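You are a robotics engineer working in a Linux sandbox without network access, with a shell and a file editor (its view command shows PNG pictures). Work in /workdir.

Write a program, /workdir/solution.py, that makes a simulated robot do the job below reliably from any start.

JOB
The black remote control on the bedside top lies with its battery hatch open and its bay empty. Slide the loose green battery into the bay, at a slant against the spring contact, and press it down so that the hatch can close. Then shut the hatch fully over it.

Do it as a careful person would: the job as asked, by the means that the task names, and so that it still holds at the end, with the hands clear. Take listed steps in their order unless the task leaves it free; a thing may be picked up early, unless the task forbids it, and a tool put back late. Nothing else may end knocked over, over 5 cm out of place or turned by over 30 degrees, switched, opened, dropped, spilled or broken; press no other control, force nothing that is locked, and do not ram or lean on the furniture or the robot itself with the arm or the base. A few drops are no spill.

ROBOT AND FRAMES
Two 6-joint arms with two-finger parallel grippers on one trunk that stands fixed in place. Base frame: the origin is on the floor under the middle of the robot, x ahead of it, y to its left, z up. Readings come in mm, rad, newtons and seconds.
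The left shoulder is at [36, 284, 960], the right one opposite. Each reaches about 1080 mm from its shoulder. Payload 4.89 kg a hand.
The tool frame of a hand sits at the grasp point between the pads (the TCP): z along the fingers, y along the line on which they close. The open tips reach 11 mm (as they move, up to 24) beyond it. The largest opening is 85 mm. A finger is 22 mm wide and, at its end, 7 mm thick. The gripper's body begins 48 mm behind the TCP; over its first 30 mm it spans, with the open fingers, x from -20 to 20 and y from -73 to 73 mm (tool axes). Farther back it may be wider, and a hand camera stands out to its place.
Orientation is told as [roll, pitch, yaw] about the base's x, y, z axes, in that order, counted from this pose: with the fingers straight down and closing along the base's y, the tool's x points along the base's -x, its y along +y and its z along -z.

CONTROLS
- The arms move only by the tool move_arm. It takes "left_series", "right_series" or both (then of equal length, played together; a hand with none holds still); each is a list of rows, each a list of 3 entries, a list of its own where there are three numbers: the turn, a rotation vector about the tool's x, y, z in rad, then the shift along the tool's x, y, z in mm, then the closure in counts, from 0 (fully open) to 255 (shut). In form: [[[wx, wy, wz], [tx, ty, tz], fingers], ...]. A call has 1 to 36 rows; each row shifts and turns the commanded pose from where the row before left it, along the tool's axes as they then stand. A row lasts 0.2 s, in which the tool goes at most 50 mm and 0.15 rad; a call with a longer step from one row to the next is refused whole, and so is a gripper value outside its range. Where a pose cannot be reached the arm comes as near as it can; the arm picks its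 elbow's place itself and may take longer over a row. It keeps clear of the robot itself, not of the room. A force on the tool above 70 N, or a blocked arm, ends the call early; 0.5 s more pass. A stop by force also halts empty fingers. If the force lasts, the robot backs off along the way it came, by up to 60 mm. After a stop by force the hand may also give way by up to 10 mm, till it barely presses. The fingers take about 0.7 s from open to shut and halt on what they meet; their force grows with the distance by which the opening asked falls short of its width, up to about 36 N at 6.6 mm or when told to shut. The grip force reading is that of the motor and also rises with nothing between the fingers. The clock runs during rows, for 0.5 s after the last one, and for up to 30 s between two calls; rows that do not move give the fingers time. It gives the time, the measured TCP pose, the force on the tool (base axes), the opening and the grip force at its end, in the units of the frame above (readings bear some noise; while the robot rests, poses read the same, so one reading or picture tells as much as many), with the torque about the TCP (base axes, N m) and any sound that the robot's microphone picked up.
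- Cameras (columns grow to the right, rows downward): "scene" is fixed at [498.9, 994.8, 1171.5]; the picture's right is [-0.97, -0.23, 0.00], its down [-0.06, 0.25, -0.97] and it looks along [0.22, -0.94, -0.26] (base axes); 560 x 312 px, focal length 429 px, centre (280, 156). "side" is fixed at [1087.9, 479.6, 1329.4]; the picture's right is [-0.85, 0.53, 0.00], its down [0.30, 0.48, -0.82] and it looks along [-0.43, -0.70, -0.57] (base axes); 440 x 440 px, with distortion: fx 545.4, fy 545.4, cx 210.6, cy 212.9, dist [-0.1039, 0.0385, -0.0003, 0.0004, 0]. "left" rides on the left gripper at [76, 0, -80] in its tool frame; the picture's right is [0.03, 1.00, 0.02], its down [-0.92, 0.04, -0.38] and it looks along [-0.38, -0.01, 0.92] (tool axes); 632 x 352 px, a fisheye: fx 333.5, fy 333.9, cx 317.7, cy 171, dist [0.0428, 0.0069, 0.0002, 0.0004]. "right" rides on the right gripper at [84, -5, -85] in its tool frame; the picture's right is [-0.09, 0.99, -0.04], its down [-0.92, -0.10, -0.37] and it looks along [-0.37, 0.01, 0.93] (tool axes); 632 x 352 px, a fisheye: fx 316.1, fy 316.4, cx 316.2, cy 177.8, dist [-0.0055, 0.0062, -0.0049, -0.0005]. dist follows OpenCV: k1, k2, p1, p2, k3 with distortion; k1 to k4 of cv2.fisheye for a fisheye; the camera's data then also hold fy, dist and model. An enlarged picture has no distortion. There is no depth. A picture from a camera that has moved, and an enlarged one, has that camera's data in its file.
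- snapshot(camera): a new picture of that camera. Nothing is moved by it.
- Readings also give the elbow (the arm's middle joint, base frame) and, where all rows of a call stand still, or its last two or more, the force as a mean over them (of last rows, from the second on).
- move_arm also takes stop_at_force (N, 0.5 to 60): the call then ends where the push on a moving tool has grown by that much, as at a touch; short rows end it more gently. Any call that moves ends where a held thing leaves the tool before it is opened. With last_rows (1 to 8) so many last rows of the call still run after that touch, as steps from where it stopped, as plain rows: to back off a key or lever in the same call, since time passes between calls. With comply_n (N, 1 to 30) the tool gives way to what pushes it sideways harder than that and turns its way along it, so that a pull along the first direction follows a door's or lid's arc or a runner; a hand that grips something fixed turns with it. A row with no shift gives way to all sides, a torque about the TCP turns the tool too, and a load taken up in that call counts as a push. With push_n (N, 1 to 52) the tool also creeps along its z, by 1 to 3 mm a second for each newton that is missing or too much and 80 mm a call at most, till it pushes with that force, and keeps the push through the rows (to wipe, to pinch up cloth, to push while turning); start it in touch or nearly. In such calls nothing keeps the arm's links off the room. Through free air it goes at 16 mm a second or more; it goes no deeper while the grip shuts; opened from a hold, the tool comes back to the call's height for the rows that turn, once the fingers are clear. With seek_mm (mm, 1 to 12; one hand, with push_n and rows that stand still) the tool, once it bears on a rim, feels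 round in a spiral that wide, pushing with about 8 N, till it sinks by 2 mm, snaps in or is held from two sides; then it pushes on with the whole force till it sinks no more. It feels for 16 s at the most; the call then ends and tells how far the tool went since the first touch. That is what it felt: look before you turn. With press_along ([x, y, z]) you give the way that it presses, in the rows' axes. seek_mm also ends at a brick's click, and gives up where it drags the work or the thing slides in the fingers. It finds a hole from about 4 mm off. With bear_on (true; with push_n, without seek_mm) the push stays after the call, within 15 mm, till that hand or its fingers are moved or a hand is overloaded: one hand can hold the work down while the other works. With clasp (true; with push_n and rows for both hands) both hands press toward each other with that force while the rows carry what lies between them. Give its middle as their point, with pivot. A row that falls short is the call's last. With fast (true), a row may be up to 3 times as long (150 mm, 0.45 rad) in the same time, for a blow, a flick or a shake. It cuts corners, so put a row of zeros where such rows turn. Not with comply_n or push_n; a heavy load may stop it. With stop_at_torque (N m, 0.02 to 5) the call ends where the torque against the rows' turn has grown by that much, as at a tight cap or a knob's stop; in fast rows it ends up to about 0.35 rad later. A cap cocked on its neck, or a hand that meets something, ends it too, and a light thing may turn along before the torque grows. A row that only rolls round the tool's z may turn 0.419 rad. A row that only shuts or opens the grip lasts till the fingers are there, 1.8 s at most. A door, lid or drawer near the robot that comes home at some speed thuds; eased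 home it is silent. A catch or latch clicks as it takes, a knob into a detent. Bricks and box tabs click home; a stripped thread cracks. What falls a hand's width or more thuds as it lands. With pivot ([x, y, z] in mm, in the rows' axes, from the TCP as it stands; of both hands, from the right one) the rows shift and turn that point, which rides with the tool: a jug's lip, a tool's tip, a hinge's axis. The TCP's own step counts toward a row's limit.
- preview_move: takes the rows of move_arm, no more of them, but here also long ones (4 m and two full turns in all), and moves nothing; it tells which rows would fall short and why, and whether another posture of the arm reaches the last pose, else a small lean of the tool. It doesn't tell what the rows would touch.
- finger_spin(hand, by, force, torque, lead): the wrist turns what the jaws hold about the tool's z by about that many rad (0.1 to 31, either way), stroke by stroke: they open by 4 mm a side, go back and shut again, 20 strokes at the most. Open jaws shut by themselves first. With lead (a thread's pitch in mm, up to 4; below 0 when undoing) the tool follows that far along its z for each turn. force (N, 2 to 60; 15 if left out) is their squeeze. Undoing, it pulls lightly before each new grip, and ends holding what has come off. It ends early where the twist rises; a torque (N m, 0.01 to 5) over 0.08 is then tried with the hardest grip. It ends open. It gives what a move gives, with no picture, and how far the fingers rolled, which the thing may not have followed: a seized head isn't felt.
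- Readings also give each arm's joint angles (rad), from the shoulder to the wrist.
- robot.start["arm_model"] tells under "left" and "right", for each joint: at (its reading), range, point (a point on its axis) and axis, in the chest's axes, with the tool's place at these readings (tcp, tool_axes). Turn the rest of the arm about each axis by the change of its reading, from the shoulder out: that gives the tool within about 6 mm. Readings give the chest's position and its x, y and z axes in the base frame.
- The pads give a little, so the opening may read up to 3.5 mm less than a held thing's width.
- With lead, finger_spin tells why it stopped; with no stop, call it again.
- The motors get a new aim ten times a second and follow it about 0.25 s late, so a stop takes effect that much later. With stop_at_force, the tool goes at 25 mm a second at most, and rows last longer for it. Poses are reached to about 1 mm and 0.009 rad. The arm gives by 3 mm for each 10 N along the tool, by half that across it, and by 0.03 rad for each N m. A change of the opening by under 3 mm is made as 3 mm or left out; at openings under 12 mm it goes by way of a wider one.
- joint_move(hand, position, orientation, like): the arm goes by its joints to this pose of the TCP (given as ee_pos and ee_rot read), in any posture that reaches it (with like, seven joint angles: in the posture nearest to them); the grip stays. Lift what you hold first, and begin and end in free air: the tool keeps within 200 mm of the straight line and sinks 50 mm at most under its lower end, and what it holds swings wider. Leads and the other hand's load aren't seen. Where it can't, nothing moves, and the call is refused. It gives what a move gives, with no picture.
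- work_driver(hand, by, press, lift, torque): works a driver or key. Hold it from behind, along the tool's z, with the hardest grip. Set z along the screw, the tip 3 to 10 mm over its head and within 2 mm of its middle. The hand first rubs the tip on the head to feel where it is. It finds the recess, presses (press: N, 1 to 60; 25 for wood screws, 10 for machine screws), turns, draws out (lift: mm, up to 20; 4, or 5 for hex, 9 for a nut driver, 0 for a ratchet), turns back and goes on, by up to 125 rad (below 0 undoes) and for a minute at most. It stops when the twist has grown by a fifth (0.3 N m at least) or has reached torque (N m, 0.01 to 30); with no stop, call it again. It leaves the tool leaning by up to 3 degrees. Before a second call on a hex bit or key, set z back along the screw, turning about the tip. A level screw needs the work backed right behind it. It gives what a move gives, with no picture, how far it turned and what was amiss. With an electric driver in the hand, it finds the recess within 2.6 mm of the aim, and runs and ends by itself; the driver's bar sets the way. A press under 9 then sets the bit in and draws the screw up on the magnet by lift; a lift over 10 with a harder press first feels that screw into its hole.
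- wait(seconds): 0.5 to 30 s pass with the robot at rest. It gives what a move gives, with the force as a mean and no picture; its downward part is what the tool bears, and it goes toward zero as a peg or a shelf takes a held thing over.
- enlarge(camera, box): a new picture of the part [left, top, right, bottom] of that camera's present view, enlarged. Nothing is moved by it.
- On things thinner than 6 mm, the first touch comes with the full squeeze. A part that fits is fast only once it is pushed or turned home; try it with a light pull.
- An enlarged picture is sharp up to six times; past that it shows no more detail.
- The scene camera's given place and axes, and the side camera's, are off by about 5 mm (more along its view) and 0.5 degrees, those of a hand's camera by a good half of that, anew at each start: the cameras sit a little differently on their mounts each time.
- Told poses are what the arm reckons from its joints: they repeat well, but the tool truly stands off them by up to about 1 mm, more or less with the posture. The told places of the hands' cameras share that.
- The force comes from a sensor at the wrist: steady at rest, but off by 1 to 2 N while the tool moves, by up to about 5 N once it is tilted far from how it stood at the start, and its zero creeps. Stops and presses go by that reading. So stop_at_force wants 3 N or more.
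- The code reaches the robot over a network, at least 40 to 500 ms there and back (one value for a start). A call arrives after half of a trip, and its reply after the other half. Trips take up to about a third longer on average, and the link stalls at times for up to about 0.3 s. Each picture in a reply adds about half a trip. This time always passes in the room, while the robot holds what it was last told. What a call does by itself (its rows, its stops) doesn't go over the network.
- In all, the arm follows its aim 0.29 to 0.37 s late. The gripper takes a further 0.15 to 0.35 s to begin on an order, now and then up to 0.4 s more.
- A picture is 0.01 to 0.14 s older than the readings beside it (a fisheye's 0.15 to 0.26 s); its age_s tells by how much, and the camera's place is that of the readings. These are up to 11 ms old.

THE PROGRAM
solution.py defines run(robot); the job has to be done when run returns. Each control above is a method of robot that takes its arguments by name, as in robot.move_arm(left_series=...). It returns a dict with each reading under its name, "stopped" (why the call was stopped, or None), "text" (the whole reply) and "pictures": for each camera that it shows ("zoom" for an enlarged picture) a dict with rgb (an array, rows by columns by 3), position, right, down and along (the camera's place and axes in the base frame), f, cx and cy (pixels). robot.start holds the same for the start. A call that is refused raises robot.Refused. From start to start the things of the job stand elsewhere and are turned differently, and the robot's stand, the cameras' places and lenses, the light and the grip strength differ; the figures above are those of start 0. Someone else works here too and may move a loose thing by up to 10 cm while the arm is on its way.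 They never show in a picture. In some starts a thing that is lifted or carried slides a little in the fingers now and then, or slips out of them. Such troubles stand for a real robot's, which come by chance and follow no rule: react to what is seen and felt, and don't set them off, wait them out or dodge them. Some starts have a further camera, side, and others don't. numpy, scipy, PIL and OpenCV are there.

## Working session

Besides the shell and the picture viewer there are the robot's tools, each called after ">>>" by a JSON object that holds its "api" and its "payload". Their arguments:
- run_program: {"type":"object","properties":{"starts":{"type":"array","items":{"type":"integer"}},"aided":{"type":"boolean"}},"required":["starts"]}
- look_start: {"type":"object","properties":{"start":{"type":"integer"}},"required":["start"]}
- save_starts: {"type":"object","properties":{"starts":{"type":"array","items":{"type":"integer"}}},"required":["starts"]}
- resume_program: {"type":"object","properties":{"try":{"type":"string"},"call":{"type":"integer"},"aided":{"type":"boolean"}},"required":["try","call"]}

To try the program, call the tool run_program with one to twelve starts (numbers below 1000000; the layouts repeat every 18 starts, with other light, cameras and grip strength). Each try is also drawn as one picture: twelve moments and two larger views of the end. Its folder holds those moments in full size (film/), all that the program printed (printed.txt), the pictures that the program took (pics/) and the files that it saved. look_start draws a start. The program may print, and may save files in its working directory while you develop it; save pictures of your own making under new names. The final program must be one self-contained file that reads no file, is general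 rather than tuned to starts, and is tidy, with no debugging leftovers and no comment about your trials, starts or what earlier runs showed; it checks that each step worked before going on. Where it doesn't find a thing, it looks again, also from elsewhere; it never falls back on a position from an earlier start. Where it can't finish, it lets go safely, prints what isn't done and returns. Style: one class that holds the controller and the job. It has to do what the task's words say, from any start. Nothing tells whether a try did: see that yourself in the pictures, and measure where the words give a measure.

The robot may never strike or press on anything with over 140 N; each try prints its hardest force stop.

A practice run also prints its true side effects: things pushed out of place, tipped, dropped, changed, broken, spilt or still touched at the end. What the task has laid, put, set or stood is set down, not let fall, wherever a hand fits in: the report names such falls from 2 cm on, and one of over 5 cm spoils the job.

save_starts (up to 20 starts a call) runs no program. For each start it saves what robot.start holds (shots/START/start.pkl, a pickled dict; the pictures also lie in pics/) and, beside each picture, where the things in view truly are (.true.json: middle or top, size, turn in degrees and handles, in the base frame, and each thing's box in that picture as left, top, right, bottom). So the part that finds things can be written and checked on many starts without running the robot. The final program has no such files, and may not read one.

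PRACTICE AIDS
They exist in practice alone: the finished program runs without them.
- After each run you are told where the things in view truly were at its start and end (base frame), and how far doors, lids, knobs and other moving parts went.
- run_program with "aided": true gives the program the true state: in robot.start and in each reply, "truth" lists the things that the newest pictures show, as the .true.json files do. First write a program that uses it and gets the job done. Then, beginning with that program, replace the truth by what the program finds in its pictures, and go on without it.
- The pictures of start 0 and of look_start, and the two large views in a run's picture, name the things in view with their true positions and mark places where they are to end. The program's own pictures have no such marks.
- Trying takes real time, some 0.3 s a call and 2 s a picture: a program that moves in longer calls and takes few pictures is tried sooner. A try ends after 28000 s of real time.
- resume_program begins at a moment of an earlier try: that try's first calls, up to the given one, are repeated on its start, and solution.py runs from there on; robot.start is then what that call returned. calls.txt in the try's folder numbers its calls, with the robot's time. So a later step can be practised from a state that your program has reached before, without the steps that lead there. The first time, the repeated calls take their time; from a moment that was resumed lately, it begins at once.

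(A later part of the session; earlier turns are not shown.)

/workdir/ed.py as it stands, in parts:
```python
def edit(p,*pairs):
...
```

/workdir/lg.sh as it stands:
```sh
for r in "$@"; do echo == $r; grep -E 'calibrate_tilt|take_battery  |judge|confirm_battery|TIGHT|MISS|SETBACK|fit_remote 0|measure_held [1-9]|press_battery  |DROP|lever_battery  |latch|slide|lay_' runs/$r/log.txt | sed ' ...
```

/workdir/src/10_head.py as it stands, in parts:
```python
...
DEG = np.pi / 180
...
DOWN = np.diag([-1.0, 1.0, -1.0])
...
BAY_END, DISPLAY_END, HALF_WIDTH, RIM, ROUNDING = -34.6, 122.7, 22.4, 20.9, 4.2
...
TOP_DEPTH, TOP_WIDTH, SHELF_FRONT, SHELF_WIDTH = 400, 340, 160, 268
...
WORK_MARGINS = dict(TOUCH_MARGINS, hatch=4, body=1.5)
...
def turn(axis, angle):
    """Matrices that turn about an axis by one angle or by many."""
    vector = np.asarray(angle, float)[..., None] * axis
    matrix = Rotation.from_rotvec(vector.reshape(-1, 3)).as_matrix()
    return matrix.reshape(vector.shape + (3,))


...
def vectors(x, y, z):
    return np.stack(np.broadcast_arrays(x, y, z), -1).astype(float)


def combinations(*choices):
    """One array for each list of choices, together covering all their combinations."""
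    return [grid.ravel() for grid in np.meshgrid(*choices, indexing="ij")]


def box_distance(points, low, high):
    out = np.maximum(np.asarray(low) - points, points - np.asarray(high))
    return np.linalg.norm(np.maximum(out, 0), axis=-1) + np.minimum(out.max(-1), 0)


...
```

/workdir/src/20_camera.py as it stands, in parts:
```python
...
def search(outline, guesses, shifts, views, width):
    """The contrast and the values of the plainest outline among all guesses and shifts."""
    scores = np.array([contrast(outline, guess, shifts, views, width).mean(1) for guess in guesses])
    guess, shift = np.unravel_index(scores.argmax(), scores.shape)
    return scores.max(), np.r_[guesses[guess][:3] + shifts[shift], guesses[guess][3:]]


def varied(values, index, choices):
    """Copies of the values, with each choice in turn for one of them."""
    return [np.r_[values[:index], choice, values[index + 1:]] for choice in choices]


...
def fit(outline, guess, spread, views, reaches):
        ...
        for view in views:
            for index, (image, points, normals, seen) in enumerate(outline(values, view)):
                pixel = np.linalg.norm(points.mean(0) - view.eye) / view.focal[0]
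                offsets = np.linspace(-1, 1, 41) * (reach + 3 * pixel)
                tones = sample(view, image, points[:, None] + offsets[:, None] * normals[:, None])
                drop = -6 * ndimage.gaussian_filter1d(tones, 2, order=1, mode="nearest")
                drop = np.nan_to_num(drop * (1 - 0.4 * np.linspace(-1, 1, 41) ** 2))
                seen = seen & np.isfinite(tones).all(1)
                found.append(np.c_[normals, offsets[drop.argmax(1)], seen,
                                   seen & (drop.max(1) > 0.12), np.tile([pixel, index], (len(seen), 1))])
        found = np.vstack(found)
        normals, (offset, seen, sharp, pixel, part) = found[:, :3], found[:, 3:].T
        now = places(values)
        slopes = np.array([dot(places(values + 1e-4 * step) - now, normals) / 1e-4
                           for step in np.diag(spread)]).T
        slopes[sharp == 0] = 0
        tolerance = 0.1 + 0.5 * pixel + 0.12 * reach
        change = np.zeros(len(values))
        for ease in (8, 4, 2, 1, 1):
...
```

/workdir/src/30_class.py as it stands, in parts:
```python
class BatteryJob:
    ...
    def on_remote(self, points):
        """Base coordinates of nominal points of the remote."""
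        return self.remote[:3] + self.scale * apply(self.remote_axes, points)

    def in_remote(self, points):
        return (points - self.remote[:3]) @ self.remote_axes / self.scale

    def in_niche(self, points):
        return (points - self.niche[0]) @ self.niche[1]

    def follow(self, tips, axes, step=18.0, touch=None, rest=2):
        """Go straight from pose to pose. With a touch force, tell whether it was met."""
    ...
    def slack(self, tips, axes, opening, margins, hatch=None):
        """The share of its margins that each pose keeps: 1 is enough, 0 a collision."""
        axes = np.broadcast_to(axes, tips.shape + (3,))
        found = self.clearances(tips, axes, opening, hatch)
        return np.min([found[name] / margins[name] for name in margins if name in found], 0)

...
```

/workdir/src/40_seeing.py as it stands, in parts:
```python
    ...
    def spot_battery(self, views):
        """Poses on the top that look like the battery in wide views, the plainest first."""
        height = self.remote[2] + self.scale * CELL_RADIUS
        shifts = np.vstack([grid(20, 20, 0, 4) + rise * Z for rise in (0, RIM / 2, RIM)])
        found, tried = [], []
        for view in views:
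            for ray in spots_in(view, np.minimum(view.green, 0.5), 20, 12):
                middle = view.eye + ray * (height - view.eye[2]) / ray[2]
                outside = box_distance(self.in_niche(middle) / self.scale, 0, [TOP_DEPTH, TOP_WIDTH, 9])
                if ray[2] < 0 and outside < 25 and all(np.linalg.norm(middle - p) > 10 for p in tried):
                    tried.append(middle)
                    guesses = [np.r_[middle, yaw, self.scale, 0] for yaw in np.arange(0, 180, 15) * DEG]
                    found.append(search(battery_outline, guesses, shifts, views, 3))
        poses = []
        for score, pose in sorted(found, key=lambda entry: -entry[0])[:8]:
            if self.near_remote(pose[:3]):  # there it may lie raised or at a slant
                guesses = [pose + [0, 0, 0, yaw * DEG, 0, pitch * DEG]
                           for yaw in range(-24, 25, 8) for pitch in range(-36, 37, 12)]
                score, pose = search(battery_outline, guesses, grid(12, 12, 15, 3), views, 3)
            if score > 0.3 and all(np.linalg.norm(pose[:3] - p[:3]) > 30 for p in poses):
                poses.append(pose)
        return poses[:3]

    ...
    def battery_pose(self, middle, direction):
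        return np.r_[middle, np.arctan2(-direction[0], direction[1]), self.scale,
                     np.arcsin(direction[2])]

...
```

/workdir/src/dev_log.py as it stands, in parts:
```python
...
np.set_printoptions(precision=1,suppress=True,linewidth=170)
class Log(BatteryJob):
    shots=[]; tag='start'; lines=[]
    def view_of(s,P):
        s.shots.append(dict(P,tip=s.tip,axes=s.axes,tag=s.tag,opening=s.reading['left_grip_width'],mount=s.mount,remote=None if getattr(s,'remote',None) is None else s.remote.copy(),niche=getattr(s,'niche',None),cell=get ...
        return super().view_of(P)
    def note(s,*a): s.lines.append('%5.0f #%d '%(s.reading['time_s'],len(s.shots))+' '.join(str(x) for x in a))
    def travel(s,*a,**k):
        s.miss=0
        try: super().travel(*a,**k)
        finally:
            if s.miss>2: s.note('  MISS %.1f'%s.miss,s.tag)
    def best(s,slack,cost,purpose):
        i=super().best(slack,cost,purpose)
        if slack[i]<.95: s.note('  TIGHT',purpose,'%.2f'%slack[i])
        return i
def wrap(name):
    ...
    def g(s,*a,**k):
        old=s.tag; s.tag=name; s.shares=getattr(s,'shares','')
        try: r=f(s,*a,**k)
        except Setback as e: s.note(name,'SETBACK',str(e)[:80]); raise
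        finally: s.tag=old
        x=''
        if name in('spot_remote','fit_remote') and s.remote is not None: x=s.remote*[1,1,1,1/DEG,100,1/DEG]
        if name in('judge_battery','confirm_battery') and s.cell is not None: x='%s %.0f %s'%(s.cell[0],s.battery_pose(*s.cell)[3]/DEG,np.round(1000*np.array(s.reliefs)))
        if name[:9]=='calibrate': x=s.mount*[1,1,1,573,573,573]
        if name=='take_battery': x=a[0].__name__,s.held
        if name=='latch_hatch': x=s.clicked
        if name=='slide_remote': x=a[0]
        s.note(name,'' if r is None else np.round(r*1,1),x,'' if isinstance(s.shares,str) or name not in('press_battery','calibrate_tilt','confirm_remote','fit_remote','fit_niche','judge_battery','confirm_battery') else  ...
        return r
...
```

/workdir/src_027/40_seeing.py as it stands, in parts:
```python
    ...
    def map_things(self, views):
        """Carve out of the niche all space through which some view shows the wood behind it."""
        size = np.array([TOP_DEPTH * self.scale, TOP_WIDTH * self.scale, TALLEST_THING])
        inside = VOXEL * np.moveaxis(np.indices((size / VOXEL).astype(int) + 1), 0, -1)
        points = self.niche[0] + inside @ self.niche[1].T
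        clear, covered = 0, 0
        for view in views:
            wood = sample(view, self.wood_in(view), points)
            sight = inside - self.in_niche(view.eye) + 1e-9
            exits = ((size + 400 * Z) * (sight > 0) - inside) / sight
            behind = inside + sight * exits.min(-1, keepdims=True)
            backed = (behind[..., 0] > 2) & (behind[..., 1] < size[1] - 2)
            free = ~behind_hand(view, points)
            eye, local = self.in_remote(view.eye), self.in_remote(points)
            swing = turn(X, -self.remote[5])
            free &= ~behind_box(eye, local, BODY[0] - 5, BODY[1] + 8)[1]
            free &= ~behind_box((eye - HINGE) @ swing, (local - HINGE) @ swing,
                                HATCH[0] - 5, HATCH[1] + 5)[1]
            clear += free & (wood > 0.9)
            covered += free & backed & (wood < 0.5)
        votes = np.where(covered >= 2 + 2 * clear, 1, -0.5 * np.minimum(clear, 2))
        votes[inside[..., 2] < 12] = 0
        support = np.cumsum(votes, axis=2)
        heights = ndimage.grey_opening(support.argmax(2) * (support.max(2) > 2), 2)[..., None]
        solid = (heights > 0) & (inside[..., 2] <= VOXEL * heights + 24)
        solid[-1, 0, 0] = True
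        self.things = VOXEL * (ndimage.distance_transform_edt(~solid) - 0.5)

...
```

```bash
cd /workdir && cp -r src src_031
sed -i '/self\.shares = /d; /self\.miss = miss/d' src/[1-6]0_*.py
awk 'length>100{print FILENAME":"FNR": "length": "$0}' src/[1-6]0_*.py; python -m pyflakes --version; python -m pylint --version; python -m flake8 --version
for n in $(grep -oE '\b[A-Z][A-Z_]{2,}\b' src/10_head.py | sort -u); do c=$(cat src/[1-6]0_*.py | grep -cE "\b$n\b"); [ $c -lt 2 ] && echo unused $n; done
for n in $(cat src/[1-6]0_*.py | grep -oE 'def [a-z_]+' | cut -c5- | sort -u); do c=$(cat src/[1-6]0_*.py | grep -cE "\b$n\b"); [ $c -lt 2 ] && echo unused $n; done; true
```

```text
src/10_head.py:37: 101: SPOTS = np.array([[0, -15, 24.0], [0, 111, 21.0]])  # for a finger, on the shut hatch and the display
src/20_camera.py:185: 102:     return vectors(*combinations(*[np.arange(-(r // step), r // step + 1) * step for r in (x, y, z)]))
src/20_camera.py:209: 105:                                    seen & (drop.max(1) > 0.12), np.tile([pixel, index], (len(seen), 1))])
src/40_seeing.py:66: 101:                 self.remote = np.r_[values[:2], height, values[3], scale, hatch] if known else values
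src/40_seeing.py:77: 102:         guess = search(remote_outline, varied(guess, 5, np.arange(0, 114, 2) * DEG), np.zeros((1, 3)),
src/40_seeing.py:121: 102:         eye, local, swing = self.in_remote(view.eye), self.in_remote(points), turn(X, -self.remote[5])
src/40_seeing.py:193: 104:                 outside = box_distance(self.in_niche(middle) / self.scale, 0, [TOP_DEPTH, TOP_WIDTH, 9])
src/40_seeing.py:194: 103:                 if ray[2] < 0 and outside < 25 and all(np.linalg.norm(middle - p) > 10 for p in tried):
src/40_seeing.py:196: 104:                     guesses = [np.r_[middle, yaw, self.scale, 0] for yaw in np.arange(0, 180, 15) * DEG]
src/40_seeing.py:298: 115:         if score < search(battery_outline, [guesses[16]], np.zeros((1, 3)), [view], 0.7)[0] + 0.12 or score < 0.25:
src/50_steps.py:29: 101:         """The best pose, opening and its slack for taking the battery so that it can be inserted."""
src/50_steps.py:68: 101:             choices += zip(cost, tips, axes, itertools.repeat(opening), np.minimum(slack, depth / 2))
src/50_steps.py:121: 101:         x, y = combinations([-HALF_WIDTH, 0, HALF_WIDTH], np.linspace(0.25, 1, 4) * way / self.scale)
src/50_steps.py:184: 101:         roomy = self.slack(self.aim_tip + shifts, self.aim_axes, opening, dict(WORK_MARGINS, body=8))
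src/50_steps.py:186: 103:         self.follow(self.aim_tip + [2 * Z, shift + 5 * Z, shift + 14 * Z], [self.aim_axes] * 3, step=4)
src/50_steps.py:191: 104:         x, y, yaw = combinations(np.arange(45, 230, 18), np.arange(45, TOP_WIDTH * self.scale - 44, 18),
src/50_steps.py:245: 101:         axes = (self.remote_axes @ turn(Y, -tilt) @ turn(X, -lean))[:, None] @ turn(Z, twists) @ DOWN
src/50_steps.py:253: 102:         index = self.best(slack, (2 * tilt + 0.5 * np.abs(lean - 26 * DEG)) / DEG, "push the battery")
unused __init__
python3.13: No module named pyflakes
python3.13: No module named pylint
python3.13: No module named flake8
```

```bash
cd /workdir && python - <<'E'
from ed import edit
edit('src/10_head.py',("# for a finger, on the shut hatch and the display","# for a finger: shut hatch, display"))
edit('src/20_camera.py',
("""    return vectors(*combinations(*[np.arange(-(r // step), r // step + 1) * step for r in (x, y, z)]))
""","""    steps = [np.arange(-(reach // step), reach // step + 1) * step for reach in (x, y, z)]
    return vectors(*combinations(*steps))
"""),
("""                found.append(np.c_[normals, offsets[drop.argmax(1)], seen,
                                   seen & (drop.max(1) > 0.12), np.tile([pixel, index], (len(seen), 1))])
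""","""                sharp = seen & (drop.max(1) > 0.12)
                found.append(np.c_[normals, offsets[drop.argmax(1)], seen, sharp,
                                   np.tile([pixel, index], (len(seen), 1))])
"""))
edit('src/40_seeing.py',
("""                self.remote = np.r_[values[:2], height, values[3], scale, hatch] if known else values
""","""                if known:
                    values[[2, 4, 5]] = height, scale, hatch
                self.remote = values
"""),
("""        guess = search(remote_outline, varied(guess, 5, np.arange(0, 114, 2) * DEG), np.zeros((1, 3)),
                       views, 1.5)[1]
""","""        guesses = varied(guess, 5, np.arange(0, 114, 2) * DEG)
        guess = search(remote_outline, guesses, np.zeros((1, 3)), views, 1.5)[1]
"""),
("""        eye, local, swing = self.in_remote(view.eye), self.in_remote(points), turn(X, -self.remote[5])
""","""        eye, local = self.in_remote(view.eye), self.in_remote(points)
        swing = turn(X, -self.remote[5])
"""),
(("                outside = box_distance(self.in_niche(middle)","                    found.append(search(battery_outline"),
"""                place = self.in_niche(middle) / self.scale
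                on_top = ray[2] < 0 and box_distance(place, 0, [TOP_DEPTH, TOP_WIDTH, 9]) < 25
                if on_top and all(np.linalg.norm(middle - other) > 10 for other in tried):
                    tried.append(middle)
                    guesses = [np.r_[middle, yaw * DEG, self.scale, 0] for yaw in range(0, 180, 15)]
"""),
("""        if score < search(battery_outline, [guesses[16]], np.zeros((1, 3)), [view], 0.7)[0] + 0.12 or score < 0.25:
""","""        unmoved = search(battery_outline, [self.battery_pose(middle, direction)], np.zeros((1, 3)),
                         [view], 0.7)[0]
        if score < max(unmoved + 0.12, 0.25):
"""))
edit('src/50_steps.py',
("The best pose, opening and its slack for taking the battery so that it can be inserted.","The best pose, opening and slack for taking the battery so that it can be inserted."),
("""            choices += zip(cost, tips, axes, itertools.repeat(opening), np.minimum(slack, depth / 2))
""","""            choices += zip(cost, tips, axes, itertools.repeat(opening),
                           np.minimum(slack, depth / 2))
"""),
("""        x, y = combinations([-HALF_WIDTH, 0, HALF_WIDTH], np.linspace(0.25, 1, 4) * way / self.scale)
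        front = self.on_remote(vectors(x, DISPLAY_END + y, RIM))
""","""        x, y = combinations([-HALF_WIDTH, 0, HALF_WIDTH], np.linspace(0.25, 1, 4) * way)
        front = self.on_remote(vectors(x, DISPLAY_END + y / self.scale, RIM))
"""),
("""        roomy = self.slack(self.aim_tip + shifts, self.aim_axes, opening, dict(WORK_MARGINS, body=8))
        shift = shifts[np.argmax((roomy > 1) | [False, False, True])]
        self.follow(self.aim_tip + [2 * Z, shift + 5 * Z, shift + 14 * Z], [self.aim_axes] * 3, step=4)
""","""        margins = dict(WORK_MARGINS, body=8)
        roomy = self.slack(self.aim_tip + shifts, self.aim_axes, opening, margins) > 1
        shift = shifts[np.argmax(roomy | [False, False, True])]
        way = self.aim_tip + [2 * Z, shift + 5 * Z, shift + 14 * Z]
        self.follow(way, [self.aim_axes] * len(way), step=4)
"""),
("""        x, y, yaw = combinations(np.arange(45, 230, 18), np.arange(45, TOP_WIDTH * self.scale - 44, 18),
                                 np.arange(0, 360, 20) * DEG)
""","""        x, y, yaw = combinations(
            np.arange(45, 230, 18), np.arange(45, TOP_WIDTH * self.scale - 44, 18),
            np.arange(0, 360, 20) * DEG)
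"""),
("""        axes = (self.remote_axes @ turn(Y, -tilt) @ turn(X, -lean))[:, None] @ turn(Z, twists) @ DOWN
""","""        leaned = self.remote_axes @ turn(Y, -tilt) @ turn(X, -lean)
        axes = leaned[:, None] @ turn(Z, twists) @ DOWN
"""),
("""        index = self.best(slack, (2 * tilt + 0.5 * np.abs(lean - 26 * DEG)) / DEG, "push the battery")
""","""        cost = (2 * tilt + 0.5 * np.abs(lean - 26 * DEG)) / DEG
        index = self.best(slack, cost, "push the battery")
"""))
edit('src/dev_log.py',
(("    def travel(s,*a,**k):","    def best(s"),""),
("class Log(BatteryJob):\n","""LAST={'shares':''}
_fit=fit
def fit(*a):
    v,sh=_fit(*a); LAST['shares']=sh; return v,sh
class Log(BatteryJob):
    shares=property(lambda s:LAST['shares'])
    def press_to(s,force,zero):
        super().press_to(force,zero)
        if s.tag=='press_battery': s.note('  pressed',force,s.force-zero,s.in_remote(s.tip))
"""),
("; s.shares=getattr(s,'shares','')",""),
("('press_battery','calibrate_tilt','confirm_remote','fit_remote'","('calibrate_tilt','fit_remote'"))
E
sh build.sh src/dev_log.py; awk 'length>100{print FILENAME":"FNR": "length": "$0}' src/[1-6]0_*.py; python - <<'E'
import ast
src=''.join(open(f'/workdir/src/{n}.py').read() for n in '10_head 20_camera 30_class 40_seeing 50_steps 60_job'.split())
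t=ast.parse(src)
for f in ast.walk(t):
    if isinstance(f,ast.FunctionDef):
        st={n.id for n in ast.walk(f) if isinstance(n,ast.Name) and isinstance(n.ctx,ast.Store)}|{a.arg for a in f.args.args}
        ld={n.id for n in ast.walk(f) if isinstance(n,ast.Name) and isinstance(n.ctx,ast.Load)}
        if st-ld-{'_'}: print(f.name,st-ld)
E
```

```text
fit_battery {'self'}
```

>>> {"api": "run_program", "payload": {"starts": [15,16,17,23,25,36]}}

```text
start 15: the program ran to its end; ended at 362 s after 155 calls; force stops 0; side effects: none; picture: runs/032_start15/film.png
truly, at the start (base frame, mm): rechargeable battery middle [850.0, 106.0, 610.0], turned 136.0 degrees; remote control battery bay top [908.0, -99.0, 607.0], turned -10.0 degrees; remote control battery hatch middle [915.0, -62.0, 656.0], turned to 110.0 degrees (shut 0.0, open 110.0); narrow wardrobe door middle [719.0, -413.0, 1018.0], turned to 0.0 degrees (shut 0.0, open 88.0); mirror door middle [597.0, -715.0, 1018.0], turned to 0.0 degrees (shut 0.0, open 75.0)
truly, at the end (base frame, mm): rechargeable battery middle [910.0, -93.0, 613.0], turned -16.0 degrees; remote control battery bay top [908.0, -92.0, 607.0], turned -16.0 degrees; remote control battery hatch middle [906.0, -99.0, 624.0], turned to -0.0 degrees (shut 0.0, open 110.0); narrow wardrobe door middle [719.0, -413.0, 1018.0], turned to 0.0 degrees (shut 0.0, open 88.0); mirror door middle [597.0, -715.0, 1018.0], turned to 0.0 degrees (shut 0.0, open 75.0)
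truly, parts that move: remote control battery hatch turns from 0 (shut) to 110 (open) degrees: 110 at the start, -0 to 110 on the way, -0 at the end; narrow wardrobe door turns from 0 (shut) to 88 (open) degrees: 0 at the start, 0 to 0 on the way, 0 at the end; mirror door turns from 0 (shut) to 75 (open) degrees: 0 at the start, 0 to 0 on the way, 0 at the end; remote control power key slides from 0 (shut) to 2 (open) mm: -0 at the start, -0 to -0 on the way, -0 at the end; right bedside drawer slides from 0 (shut) to 267 (open) mm: 0 at the start, 0 to 0 on the way, 0 at the end; remote control minus key slides from 0 (shut) to 2 (open) mm: -0 at the start, -0 to -0 on the way, -0 at the end; remote control plus key slides from 0 (shut) to 2 (open) mm: -0 at the start, -0 to -0 on the way, -0 at the end; remote control spring contact slides from 0 (shut) to 3 (open) mm: -0 at the start, -0 to 2.9 on the way, 1.1 at the end
Setback: stopped in row 10 (left hand): the held thing left the tool; the commanded pose is now the measured one
Done: the battery is in its bay and the hatch is shut.

start 16: the program ran to its end; ended at 373 s after 159 calls; force stops 0; side effects: none; picture: runs/032_start16/film.png
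truly, at the start (base frame, mm): rechargeable battery middle [814.0, 175.0, 647.0], turned -5.0 degrees; remote control battery bay top [875.0, 31.0, 643.0], turned -10.0 degrees; remote control battery hatch middle [881.0, 65.0, 694.0], turned to 104.9 degrees (shut 0.0, open 110.0); narrow wardrobe door middle [759.0, -367.0, 1075.0], turned to 0.0 degrees (shut 0.0, open 88.0); remote control minus key middle [873.0, 80.0, 663.0], slid to -0.0 (shut 0.0, open 2.0); remote control power key middle [888.0, 102.0, 663.0], slid to -0.0 (shut 0.0, open 2.0); mirror door middle [665.0, -681.0, 1075.0], turned to 0.0 degrees (shut 0.0, open 75.0); remote control middle [883.0, 73.0, 650.0], turned -10.0 degrees; remote control plus key middle [894.0, 76.0, 663.0], slid to -0.0 (shut 0.0, open 2.0)
truly, at the end (base frame, mm): rechargeable battery middle [877.0, 42.0, 650.0], turned -7.0 degrees; remote control battery bay top [875.0, 42.0, 643.0], turned -9.0 degrees; remote control battery hatch middle [874.0, 36.0, 661.0], turned to -0.0 degrees (shut 0.0, open 110.0); narrow wardrobe door middle [759.0, -367.0, 1075.0], turned to 0.0 degrees (shut 0.0, open 88.0); remote control minus key middle [872.0, 91.0, 663.0], slid to -0.0 (shut 0.0, open 2.0); remote control power key middle [887.0, 114.0, 663.0], slid to -0.0 (shut 0.0, open 2.0); mirror door middle [665.0, -681.0, 1075.0], turned to 0.0 degrees (shut 0.0, open 75.0); remote control middle [882.0, 84.0, 650.0], turned -9.0 degrees; remote control plus key middle [893.0, 88.0, 663.0], slid to -0.0 (shut 0.0, open 2.0); remote control spring contact middle [879.0, 67.0, 651.0], slid to 1.2 (shut 0.0, open 3.0)
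truly, parts that move: remote control battery hatch turns from 0 (shut) to 110 (open) degrees: 104.9 at the start, -0 to 105 on the way, -0 at the end; narrow wardrobe door turns from 0 (shut) to 88 (open) degrees: 0 at the start, 0 to 0 on the way, 0 at the end; remote control minus key slides from 0 (shut) to 2 (open) mm: -0 at the start, -0 to -0 on the way, -0 at the end; remote control power key slides from 0 (shut) to 2 (open) mm: -0 at the start, -0 to -0 on the way, -0 at the end; mirror door turns from 0 (shut) to 75 (open) degrees: 0 at the start, 0 to 0 on the way, 0 at the end; remote control plus key slides from 0 (shut) to 2 (open) mm: -0 at the start, -0 to -0 on the way, -0 at the end; right bedside drawer slides from 0 (shut) to 268 (open) mm: 0 at the start, 0 to 0 on the way, 0 at the end; remote control spring contact slides from 0 (shut) to 3 (open) mm: -0 at the start, -0 to 2.9 on the way, 1.2 at the end
Setback: stopped in row 5 (left hand): the held thing left the tool; the commanded pose is now the measured one
Done: the battery is in its bay and the hatch is shut.

start 17: the program ran to its end; ended at 320 s after 138 calls; force stops 0; side effects: none; picture: runs/032_start17/film.png
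truly, at the start (base frame, mm): rechargeable battery middle [799.0, 117.0, 772.0], turned -21.0 degrees; remote control battery bay top [895.0, -99.0, 768.0], turned -9.0 degrees; remote control battery hatch middle [901.0, -61.0, 822.0], turned to 106.9 degrees (shut 0.0, open 110.0); narrow wardrobe door middle [698.0, -452.0, 1286.0], turned to 0.0 degrees (shut 0.0, open 88.0)
truly, at the end (base frame, mm): rechargeable battery middle [896.0, -90.0, 775.0], turned -17.0 degrees; remote control battery bay top [893.0, -90.0, 768.0], turned -17.0 degrees; remote control battery hatch middle [891.0, -97.0, 787.0], turned to -0.0 degrees (shut 0.0, open 110.0); narrow wardrobe door middle [698.0, -452.0, 1286.0], turned to 0.0 degrees (shut 0.0, open 88.0)
truly, parts that move: remote control battery hatch turns from 0 (shut) to 110 (open) degrees: 106.9 at the start, -0 to 107 on the way, -0 at the end; narrow wardrobe door turns from 0 (shut) to 88 (open) degrees: 0 at the start, 0 to 0 on the way, 0 at the end; remote control minus key slides from 0 (shut) to 2 (open) mm: -0 at the start, -0 to -0 on the way, -0 at the end; remote control power key slides from 0 (shut) to 2 (open) mm: -0 at the start, -0 to -0 on the way, -0 at the end; remote control plus key slides from 0 (shut) to 2 (open) mm: -0 at the start, -0 to -0 on the way, -0 at the end; right bedside drawer slides from 0 (shut) to 290 (open) mm: 0 at the start, 0 to 0 on the way, 0 at the end; remote control spring contact slides from 0 (shut) to 3 (open) mm: -0 at the start, -0 to 3.1 on the way, 1.2 at the end
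Done: the battery is in its bay and the hatch is shut.

start 23: the program ran to its end; ended at 395 s after 166 calls; force stops 0; side effects: none; picture: runs/032_start23/film.png
truly, at the start (base frame, mm): rechargeable battery middle [759.0, 212.0, 677.0], turned -154.0 degrees; remote control battery bay top [798.0, -4.0, 673.0], turned -16.0 degrees; remote control battery hatch middle [807.0, 29.0, 724.0], turned to 103.6 degrees (shut 0.0, open 110.0); narrow wardrobe door middle [697.0, -331.0, 1135.0], turned to 0.0 degrees (shut 0.0, open 88.0); remote control minus key middle [801.0, 45.0, 693.0], slid to -0.0 (shut 0.0, open 2.0); remote control plus key middle [821.0, 39.0, 693.0], slid to -0.0 (shut 0.0, open 2.0); remote control middle [810.0, 37.0, 680.0], turned -16.0 degrees; remote control power key middle [818.0, 66.0, 693.0], slid to -0.0 (shut 0.0, open 2.0)
truly, at the end (base frame, mm): rechargeable battery middle [802.0, 2.0, 680.0], turned -15.0 degrees; remote control battery bay top [800.0, 3.0, 673.0], turned -16.0 degrees; remote control battery hatch middle [798.0, -3.0, 691.0], turned to -0.0 degrees (shut 0.0, open 110.0); narrow wardrobe door middle [697.0, -331.0, 1135.0], turned to 0.0 degrees (shut 0.0, open 88.0); remote control spring contact middle [807.0, 27.0, 681.0], slid to 1.0 (shut 0.0, open 3.0); remote control minus key middle [803.0, 52.0, 693.0], slid to -0.0 (shut 0.0, open 2.0); remote control plus key middle [824.0, 46.0, 693.0], slid to -0.0 (shut 0.0, open 2.0); remote control middle [812.0, 44.0, 680.0], turned -16.0 degrees; remote control power key middle [820.0, 73.0, 693.0], slid to -0.0 (shut 0.0, open 2.0)
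truly, parts that move: remote control battery hatch turns from 0 (shut) to 110 (open) degrees: 103.6 at the start, -0 to 103.7 on the way, -0 at the end; narrow wardrobe door turns from 0 (shut) to 88 (open) degrees: 0 at the start, 0 to 0 on the way, 0 at the end; remote control minus key slides from 0 (shut) to 2 (open) mm: -0 at the start, -0 to -0 on the way, -0 at the end; remote control plus key slides from 0 (shut) to 2 (open) mm: -0 at the start, -0 to -0 on the way, -0 at the end; remote control power key slides from 0 (shut) to 2 (open) mm: -0 at the start, -0 to -0 on the way, -0 at the end; remote control spring contact slides from 0 (shut) to 3 (open) mm: -0 at the start, -0 to 2.9 on the way, 1 at the end; right bedside drawer slides from 0 (shut) to 268 (open) mm: 0 at the start, 0 to 0 on the way, 0 at the end; right bedside door turns from 0 (shut) to 88 (open) degrees: 0 at the start, 0 to 0 on the way, 0 at the end
Setback: the battery is no longer where it lay
Setback: stopped in row 11 (left hand): the held thing left the tool; the commanded pose is now the measured one
Done: the battery is in its bay and the hatch is shut.

start 25: the program ran to its end; ended at 5996 s after 1809 calls; force stops 0; side effects: none; picture: runs/032_start25/film.png
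truly, at the start (base frame, mm): rechargeable battery middle [878.0, 94.0, 680.0], turned 138.0 degrees; remote control battery bay top [887.0, -64.0, 676.0], turned 14.0 degrees; remote control battery hatch middle [878.0, -28.0, 725.0], turned to 110.0 degrees (shut 0.0, open 110.0); narrow wardrobe door middle [709.0, -424.0, 1131.0], turned to 0.0 degrees (shut 0.0, open 88.0); remote control power key middle [869.0, 5.0, 696.0], slid to -0.0 (shut 0.0, open 2.0)
truly, at the end (base frame, mm): rechargeable battery middle [819.0, 81.0, 697.0], turned 179.0 degrees; remote control battery bay top [887.0, -64.0, 676.0], turned 14.0 degrees; remote control battery hatch middle [878.0, -28.0, 725.0], turned to 110.0 degrees (shut 0.0, open 110.0); narrow wardrobe door middle [709.0, -424.0, 1131.0], turned to 0.0 degrees (shut 0.0, open 88.0); remote control power key middle [869.0, 5.0, 696.0], slid to -0.0 (shut 0.0, open 2.0); remote control minus key middle [865.0, -21.0, 696.0], slid to -0.0 (shut 0.0, open 2.0)
truly, parts that move: remote control battery hatch turns from 0 (shut) to 110 (open) degrees: 110 at the start, 110 to 110 on the way, 110 at the end; narrow wardrobe door turns from 0 (shut) to 88 (open) degrees: 0 at the start, 0 to 0 on the way, 0 at the end; remote control power key slides from 0 (shut) to 2 (open) mm: -0 at the start, -0 to -0 on the way, -0 at the end; right bedside drawer slides from 0 (shut) to 263 (open) mm: 0 at the start, 0 to 0 on the way, 0 at the end; remote control minus key slides from 0 (shut) to 2 (open) mm: -0 at the start, -0 to -0 on the way, -0 at the end; remote control plus key slides from 0 (shut) to 2 (open) mm: -0 at the start, -0 to -0 on the way, -0 at the end; remote control spring contact slides from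 0 (shut) to 3 (open) mm: -0 at the start, -0 to -0 on the way, -0 at the end; right bedside door turns from 0 (shut) to 88 (open) degrees: 0 at the start, 0 to 0 on the way, 0 at the end
Setback: stopped in row 9 (left hand): the held thing left the tool; the commanded pose is now the measured one
Setback: the battery is not to be seen
Setback: the battery is not to be seen
Setback: the battery is not to be seen
Setback: the battery is not to be seen
Setback: the battery is not to be seen
Setback: the battery is not to be seen
Setback: the battery is not to be seen
Setback: the battery is not to be seen
Setback: the battery is not to be seen
Setback: the battery is not to be seen
Setback: the battery is not to be seen
Setback: the battery is not to be seen
Setback: the battery is not to be seen
Setback: the battery is not to be seen
Setback: the battery is not to be seen
Setback: the battery is not to be seen
Setback: the battery is not to be seen
Setback: the battery is not to be seen
Setback: the battery is not to be seen
Setback: the battery is not to be seen
Setback: the battery is not to be seen
Setback: the battery is not to be seen
Setback: the battery is not to be seen
Setback: the battery is not to be seen
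Setback: the battery is not to be seen
Setback: the battery is not to be seen
Setback: the battery is not to be seen
Setback: the battery is not to be seen
Setback: the battery is not to be seen
Setback: the battery is not to be seen
Setback: the battery is not to be seen
Setback: the battery is not to be seen
Setback: the battery is not to be seen
Setback: the battery is not to be seen
Setback: the battery is not to be seen
Not done: the battery is not seated in its bay, and the hatch is not shut.

start 36: the program ran to its end; ended at 1317 s after 563 calls; force stops 1, the hardest at 70 N; side effects: none; picture: runs/032_start36/film.png
truly, at the start (base frame, mm): rechargeable battery middle [806.0, 65.0, 721.0], turned -146.0 degrees; remote control battery bay top [927.0, -158.0, 717.0], turned -22.0 degrees; remote control battery hatch middle [943.0, -119.0, 772.0], turned to 110.0 degrees (shut 0.0, open 110.0); narrow wardrobe door middle [657.0, -507.0, 1201.0], turned to 0.0 degrees (shut 0.0, open 88.0); lid middle [787.0, -94.0, 906.0], turned -26.0 degrees; water bottle middle [787.0, -94.0, 812.0], turned -26.0 degrees
truly, at the end (base frame, mm): rechargeable battery middle [897.0, -143.0, 724.0], turned 147.0 degrees; remote control battery bay top [899.0, -145.0, 717.0], turned -33.0 degrees; remote control battery hatch middle [895.0, -151.0, 736.0], turned to -0.0 degrees (shut 0.0, open 110.0); narrow wardrobe door middle [657.0, -507.0, 1201.0], turned to 0.0 degrees (shut 0.0, open 88.0); lid middle [787.0, -94.0, 906.0], turned -26.0 degrees; water bottle middle [787.0, -94.0, 812.0], turned -26.0 degrees
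truly, parts that move: remote control battery hatch turns from 0 (shut) to 110 (open) degrees: 110 at the start, -0 to 110 on the way, -0 at the end; narrow wardrobe door turns from 0 (shut) to 88 (open) degrees: 0 at the start, 0 to 0 on the way, 0 at the end; remote control power key slides from 0 (shut) to 2 (open) mm: -0 at the start, -0 to -0 on the way, -0 at the end; remote control plus key slides from 0 (shut) to 2 (open) mm: -0 at the start, -0 to -0 on the way, -0 at the end; right bedside drawer slides from 0 (shut) to 299 (open) mm: 0 at the start, 0 to 0 on the way, 0 at the end; remote control minus key slides from 0 (shut) to 2 (open) mm: -0 at the start, -0 to -0 on the way, -0 at the end; remote control spring contact slides from 0 (shut) to 3 (open) mm: -0 at the start, -0 to 1.8 on the way, 1.2 at the end; right bedside door turns from 0 (shut) to 88 (open) degrees: 0 at the start, 0 to 0 on the way, 0 at the end
Setback: the remote seems to have been moved
Setback: stopped in row 12 (left hand): the held thing left the tool; the commanded pose is now the measured one
Setback: stopped in row 33 (left hand): the held thing left the tool; the commanded pose is now the measured one
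Setback: there is no room to push the battery
Not done: the hatch is shut, but the remote is not back in its place.
```

```bash
cd /workdir; N=14 sh lg.sh 032_start15 032_start16 032_start23 032_start25; sed 's/array//g; s/  */ /g' runs/032_start36/log.txt | cut -c1-120 | head -120
```

```text
== 032_start15
 56 #15 calibrate_tilt [ 1.1 -0.9 0.9 2.6 -3.1 -1.5] [92 83 50]
 87 #19 judge_battery 1 [849.1 105.5 610.8] 136 [ 3. 88.] [96 94 94]
 94 #20 confirm_battery [849.4 105.8 610.8] 136 [ 3. 62.] [92 92 88]
 105 #20 take_battery ('plan_grasp', (([-19.8, 0. , -3.8]), ([-1. , -0. , 0.1]))) 
 109 #21 insert_battery SETBACK stopped in row 10 (left hand): the held thing left the tool; the commanded pos
 145 #27 judge_battery 1 [832.4 52.5 610.8] 176 [ 11. 107.] [96 96 96]
 156 #28 confirm_battery [832.3 52.7 610.8] 176 [ 11. 105.] [92 92 92]
 167 #28 take_battery ('plan_grasp', (([-20.1, 0. , -3.7]), ([-1. , -0. , 0.1]))) 
 228 #34 lever_battery 
 273 #38 press_battery 
 346 #47 latch_hatch True 
== 032_start16
 57 #15 calibrate_tilt [-1.3 0.5 -2.6 -0.4 -0.1 -4.4] [97 79 48]
 89 #19 judge_battery 1 [814.7 175.9 647.6] -5 [ 5. 107.] [96 96 96]
 98 #20 confirm_battery [814.7 175.6 647.6] -4 [ 5. 123.] [92 92 92]
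 110 #20 take_battery ('plan_grasp', (([-19.1, 0. , 4.5]), ([-0.9, 0. , 0.3]))) 
 113 #21 insert_battery SETBACK stopped in row 5 (left hand): the held thing left the tool; the commanded pose
 148 #27 judge_battery 1 [805.4 145.8 647.5] -1 [ 6. 117.] [96 96 94]
 156 #28 confirm_battery [805.5 145.4 647.5] -0 [ 6. 102.] [88 92 88]
 167 #28 take_battery ('plan_grasp', (([-19. , 0. , 4.2]), ([-0.9, 0. , 0.3]))) 
 224 #34 lever_battery 
 269 #38 press_battery 
 358 #47 latch_hatch True 
== 032_start23
 57 #15 calibrate_tilt [-3.3 -1.2 1.1 1. 0.5 -1.7] [93 67 51]
 89 #19 judge_battery 1 [759.5 212.2 677.5] -153 [10. 78.] [94 96 88]
 97 #20 confirm_battery SETBACK the battery is no longer where it lay
 97 #20 take_battery SETBACK the battery is no longer where it lay
 133 #26 judge_battery 1 [842.3 200.8 677.4] -148 [ 6. 132.] [92 92 74]
 144 #27 confirm_battery [842.6 200.6 677.4] -148 [ 6. 105.] [92 92 92]
 156 #27 take_battery ('plan_grasp', (([-20.4, 0. , -6.2]), ([-1., -0., 0.]))) 
 160 #28 insert_battery SETBACK stopped in row 11 (left hand): the held thing left the tool; the commanded pos
 192 #34 judge_battery 1 [844.2 143.6 677.6] 59 [ 5. 33.] [94 96 96]
 199 #35 confirm_battery [844.7 143.2 677.6] 59 [ 5. 74.] [65 92 65]
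 209 #35 take_battery ('plan_grasp', (([-20.7, 0. , -2.9]), ([-1., 0., -0.]))) 
 209 #36 measure_held 2.0 
 265 #41 lever_battery 
 304 #45 press_battery 
== 032_start25
 48 #15 calibrate_tilt [-2.2 1.9 0.6 0.3 1.4 -4.7] [100 92 86]
 80 #19 judge_battery 1 [877.5 93.7 681.2] 138 [ 4. 129.] [96 94 94]
 88 #20 confirm_battery [878.1 93.7 681.2] 138 [ 4. 124.] [92 92 92]
 98 #20 take_battery ('plan_grasp', (([-18.9, 0. , -3.5]), ([-1., -0., -0.]))) 
 102 #21 insert_battery SETBACK stopped in row 9 (left hand): the held thing left the tool; the commanded pose
 136 #27 judge_battery 0 [36 16 2]
 168 #31 judge_battery 0 [64 24 20]
 181 #33 judge_battery 0 [18 14 8]
 210 #37 judge_battery 0 [52 20 12]
 224 #39 judge_battery 0 [20 16 14]
 237 #41 judge_battery 0 [12 30 28]
 268 #45 judge_battery 0 [64 20 26]
 282 #47 judge_battery 0 [22 12 10]
 318 #53 judge_battery 0 [26 10 12]
 3 #4 calibrate_camera 1 [-0.8 2.7 -1.7 0. 0. 0. ] 
 11 #7 spot_remote 1 [ 926.1 -154.9 709.9 -22.9 100.6 105.1] 
 19 #8 fit_niche 1 [96 96 80 96 0]
 46 #13 fit_niche 1 [78 96 26 50 96]
 56 #15 fit_remote 1 [ 926.2 -158.8 712.4 -22.6 107.3 109.8] [98 77 96]
 56 #15 calibrate_tilt [-0.8 2.7 -1.7 -0.8 -4.2 -3.4] [95 77 46]
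 64 #17 fit_remote 1 [ 926.5 -157. 714.8 -22.1 106. 109.9] [98 77 96]
 90 #19 judge_battery 1 [805.8 64. 722. ] -146 [ 33. 170.] [96 96 92]
 90 #19 TIGHT take hold of the hatch 0.30
 99 #20 confirm_remote 
 116 #20 slide_remote [37.6 92.6 0. ] 
 127 #22 fit_remote 1 [966.3 -66.2 714.8 -21.9 106. 110. ] [98 90 79]
 136 #23 confirm_battery [805.8 64.5 722. ] -146 [ 33. 151.] [92 92 92]
 148 #23 take_battery ('plan_grasp', (([-23.1, 0. , -7.8]), ([-1., -0., -0.]))) 
 148 #24 measure_held 4.2 
 157 #25 measure_held 0 
 157 #26 confirm_remote SETBACK the remote seems to have been moved
 157 #26 insert_battery SETBACK the remote seems to have been moved
 161 #26 lay_battery_down SETBACK stopped in row 12 (left hand): the held thing left the tool; the commanded pose 
 172 #28 fit_remote 1 [1005.4 -70.9 714.8 2.9 106. 109.7] [98 93 76]
 198 #32 judge_battery 1 [944.1 77.9 725.8] -141 [ 33. 112.] [92 52 52]
 211 #33 confirm_battery [941.8 82.2 725.8] -140 [ 33. 152.] [88 92 92]
 215 #34 confirm_battery [941.6 82.6 725.8] -140 [ 33. 147.] [92 92 92]
 228 #34 take_battery ('plan_grasp', (([-22.9, -0. , -6.7]), ([-1. , -0. , 0.1]))) 
 228 #35 measure_held 1.3 
 236 #35 insert_battery SETBACK stopped in row 33 (left hand): the held thing left the tool; the commanded pose 
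 246 #37 fit_remote 1 [1007.5 -70.6 714.8 3.7 106. 109.8] [98 90 96]
 274 #41 judge_battery 1 [932. -94.9 722.6] 35 [ 6. 33.] [94 92 96]
 284 #42 confirm_battery [931.3 -94.3 722.6] 35 [ 3. 33.] [92 85 92]
 296 #42 take_battery ('plan_any_grasp', (([-1.8, -0. , -2.6]), ([ 0.9, 0. , -0.5]))) 
 306 #42 lay_battery_down 
 316 #44 fit_remote 1 [1007.9 -70.4 714.8 3.8 106. 109.7] [98 95 85]
 342 #48 judge_battery 1 [835.8 18.9 721.8] 61 [ 6. 33.] [96 96 96]
 348 #49 confirm_battery [836.1 18.3 721.8] 61 [ 6. 121.] [88 92 92]
 360 #49 take_battery ('plan_grasp', (([-22.5, 0. , -3.5]), ([-1. , -0. , 0.1]))) 
 360 #50 measure_held 0 
 367 #51 measure_held 0 
 367 #52 confirm_remote 
 381 #52 insert_battery 
 390 #54 fit_remote 1 [1007.7 -68.1 714.8 3.9 106. 109.9] [98 93 85]
 390 #54 lever_battery SETBACK there is no room to push the battery
 400 #56 fit_remote 1 [1007.7 -68.1 714.8 3.8 106. 109.8] [98 84 96]
 400 #56 TIGHT press the battery 0.34
 407 #57 confirm_remote 
 417 #57 pressed 11 [-0.7 0.6 9.2] [ 5.9 -26.1 31.8]
 420 #57 pressed 14 [ 0.3 -1.5 11.9] [ 5.6 -25.3 31.6]
 424 #57 pressed 18 [-0.7 -2.6 16.1] [ 5.6 -24.2 31.1]
 432 #57 pressed 24 [-6. 2.6 22.4] [ 7.2 -22.3 21.3]
 438 #58 confirm_remote 
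 450 #58 pressed 11 [-1.7 1.3 9.4] [ 5. -8.8 21.4]
 452 #58 press_battery 
 465 #60 fit_remote 1 [1005.6 -65.5 714.8 2.6 106. 109.9] [98 87 96]
 472 #61 confirm_remote 
 484 #61 fold_hatch 
 492 #63 fit_remote 1 [996.8 -64.2 714.8 -15.2 106. 87. ] [98 86 75]
 498 #64 confirm_remote 
 510 #64 fold_hatch 
 520 #66 fit_remote 1 [989.5 -58.6 714.8 -33.5 106. 68.7] [98 71 94]
 525 #67 confirm_remote 
 534 #67 swing_hatch 
 545 #69 fit_remote 1 [989.5 -58.6 714.8 -33.5 106. 12.1] [98 68 94]
 551 #70 confirm_remote 
 582 #70 latch_hatch True 
 593 #72 fit_remote 1 [992.9 -59.8 714.8 -33. 106. -1.1] [98 65 85]
 599 #73 confirm_remote 
 617 #73 slide_remote [-49.8 -85.2 0. ] 
 625 #75 fit_remote 1 [ 943.2 -143.9 714.8 -33.1 106. -1.3] [98 70 94]
 630 #76 confirm_remote 
 645 #76 slide_remote [-45.3 0.5 -0. ] 
 654 #78 fit_remote 1 [ 901.8 -145.7 714.8 -31.1 106. -0.9] [98 87 83]
 660 #79 confirm_remote 
 674 #79 slide_remote [33.5 -8.7 0. ] 
 682 #81 fit_remote 1 [ 930.7 -151.2 714.8 -33.1 106. -1. ] [98 79 96]
 687 #82 confirm_remote 
 702 #82 slide_remote [-32.8 7.9 -0. ] 
 711 #84 fit_remote 1 [ 903.4 -145.6 714.8 -30.6 106. -0.6] [98 84 79]
 717 #85 confirm_remote 
 730 #85 slide_remote [32.4 -9. 0. ] 
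 738 #87 fit_remote 1 [ 928.9 -149.4 714.8 -34.5 106. -0.8] [98 74 96]
 743 #88 confirm_remote 
 756 #88 slide_remote [-33.4 7.8 -0. ] 
 764 #90 fit_remote 1 [ 901.6 -145.8 714.8 -30.6 106. -0.8] [98 84 83]
 769 #91 confirm_remote 
 783 #91 slide_remote [34. -8.8 0. ] 
 791 #93 fit_remote 1 [ 930. -150.8 714.8 -33.8 106. -0.9] [98 80 96]
 797 #94 confirm_remote 
 809 #94 slide_remote [-33.2 8.3 -0. ] 
 818 #96 fit_remote 1 [ 900. -145.2 714.8 -31.9 106. -0.8] [98 80 85]
 824 #97 confirm_remote 
 838 #97 slide_remote [34.6 -8.8 0. ] 
 846 #99 fit_remote 1 [ 928. -149.4 714.8 -35.5 106. -0.8] [98 80 96]
 851 #100 confirm_remote 
 865 #100 slide_remote [-34.2 8.9 -0. ] 
 874 #102 fit_remote 1 [ 897.7 -143. 714.8 -33.3 106. -0.7] [98 81 83]
 880 #103 confirm_remote 
 894 #103 slide_remote [ 35.7 -10.1 0. ] 
 902 #105 fit_remote 1 [ 929.3 -150.5 714.8 -35.6 106. -0.9] [98 79 96]
 906 #106 confirm_remote 
 921 #106 slide_remote [-35.6 10.2 -0. ] 
 929 #108 fit_remote 1 [ 899.3 -143.9 714.8 -32.9 106. -1. ] [98 85 85]
 935 #109 confirm_remote 
 949 #109 slide_remote [34.6 -9.6 0. ] 
 957 #111 fit_remote 1 [ 929.6 -150.2 714.8 -35.2 106. -1. ] [98 79 96]
 961 #112 confirm_remote 
 976 #112 slide_remote [-35.2 9.3 -0. ] 
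 985 #114 fit_remote 1 [ 902.5 -145. 714.8 -31.3 106. -0.9] [98 84 81]
 991 #115 confirm_remote 
 1005 #115 slide_remote [32.8 -9.2 0. ] 
 1013 #117 fit_remote 1 [ 927.9 -149.8 714.8 -35.6 106. -0.9] [98 81 96]
 1018 #118 confirm_remote 
 1033 #118 slide_remote [-34.1 9.4 -0. ] 
 1041 #120 fit_remote 1 [ 896.5 -141.5 714.8 -34.5 106. -0.6] [98 82 83]
 1047 #121 confirm_remote 
 1062 #121 slide_remote [ 36.1 -11. 0. ] 
 1070 #123 fit_remote 1 [ 927.3 -149.4 714.8 -36.9 106. -0.9] [98 79 96]
 1075 #124 confirm_remote 
 1088 #124 slide_remote [-35.7 10.5 -0. ] 
 1096 #126 fit_remote 1 [ 894.4 -141.1 714.8 -35.1 106. -1. ] [98 80 85]
 1102 #127 confirm_remote 
 1116 #127 slide_remote [ 37.5 -11.1 0. ] 
```

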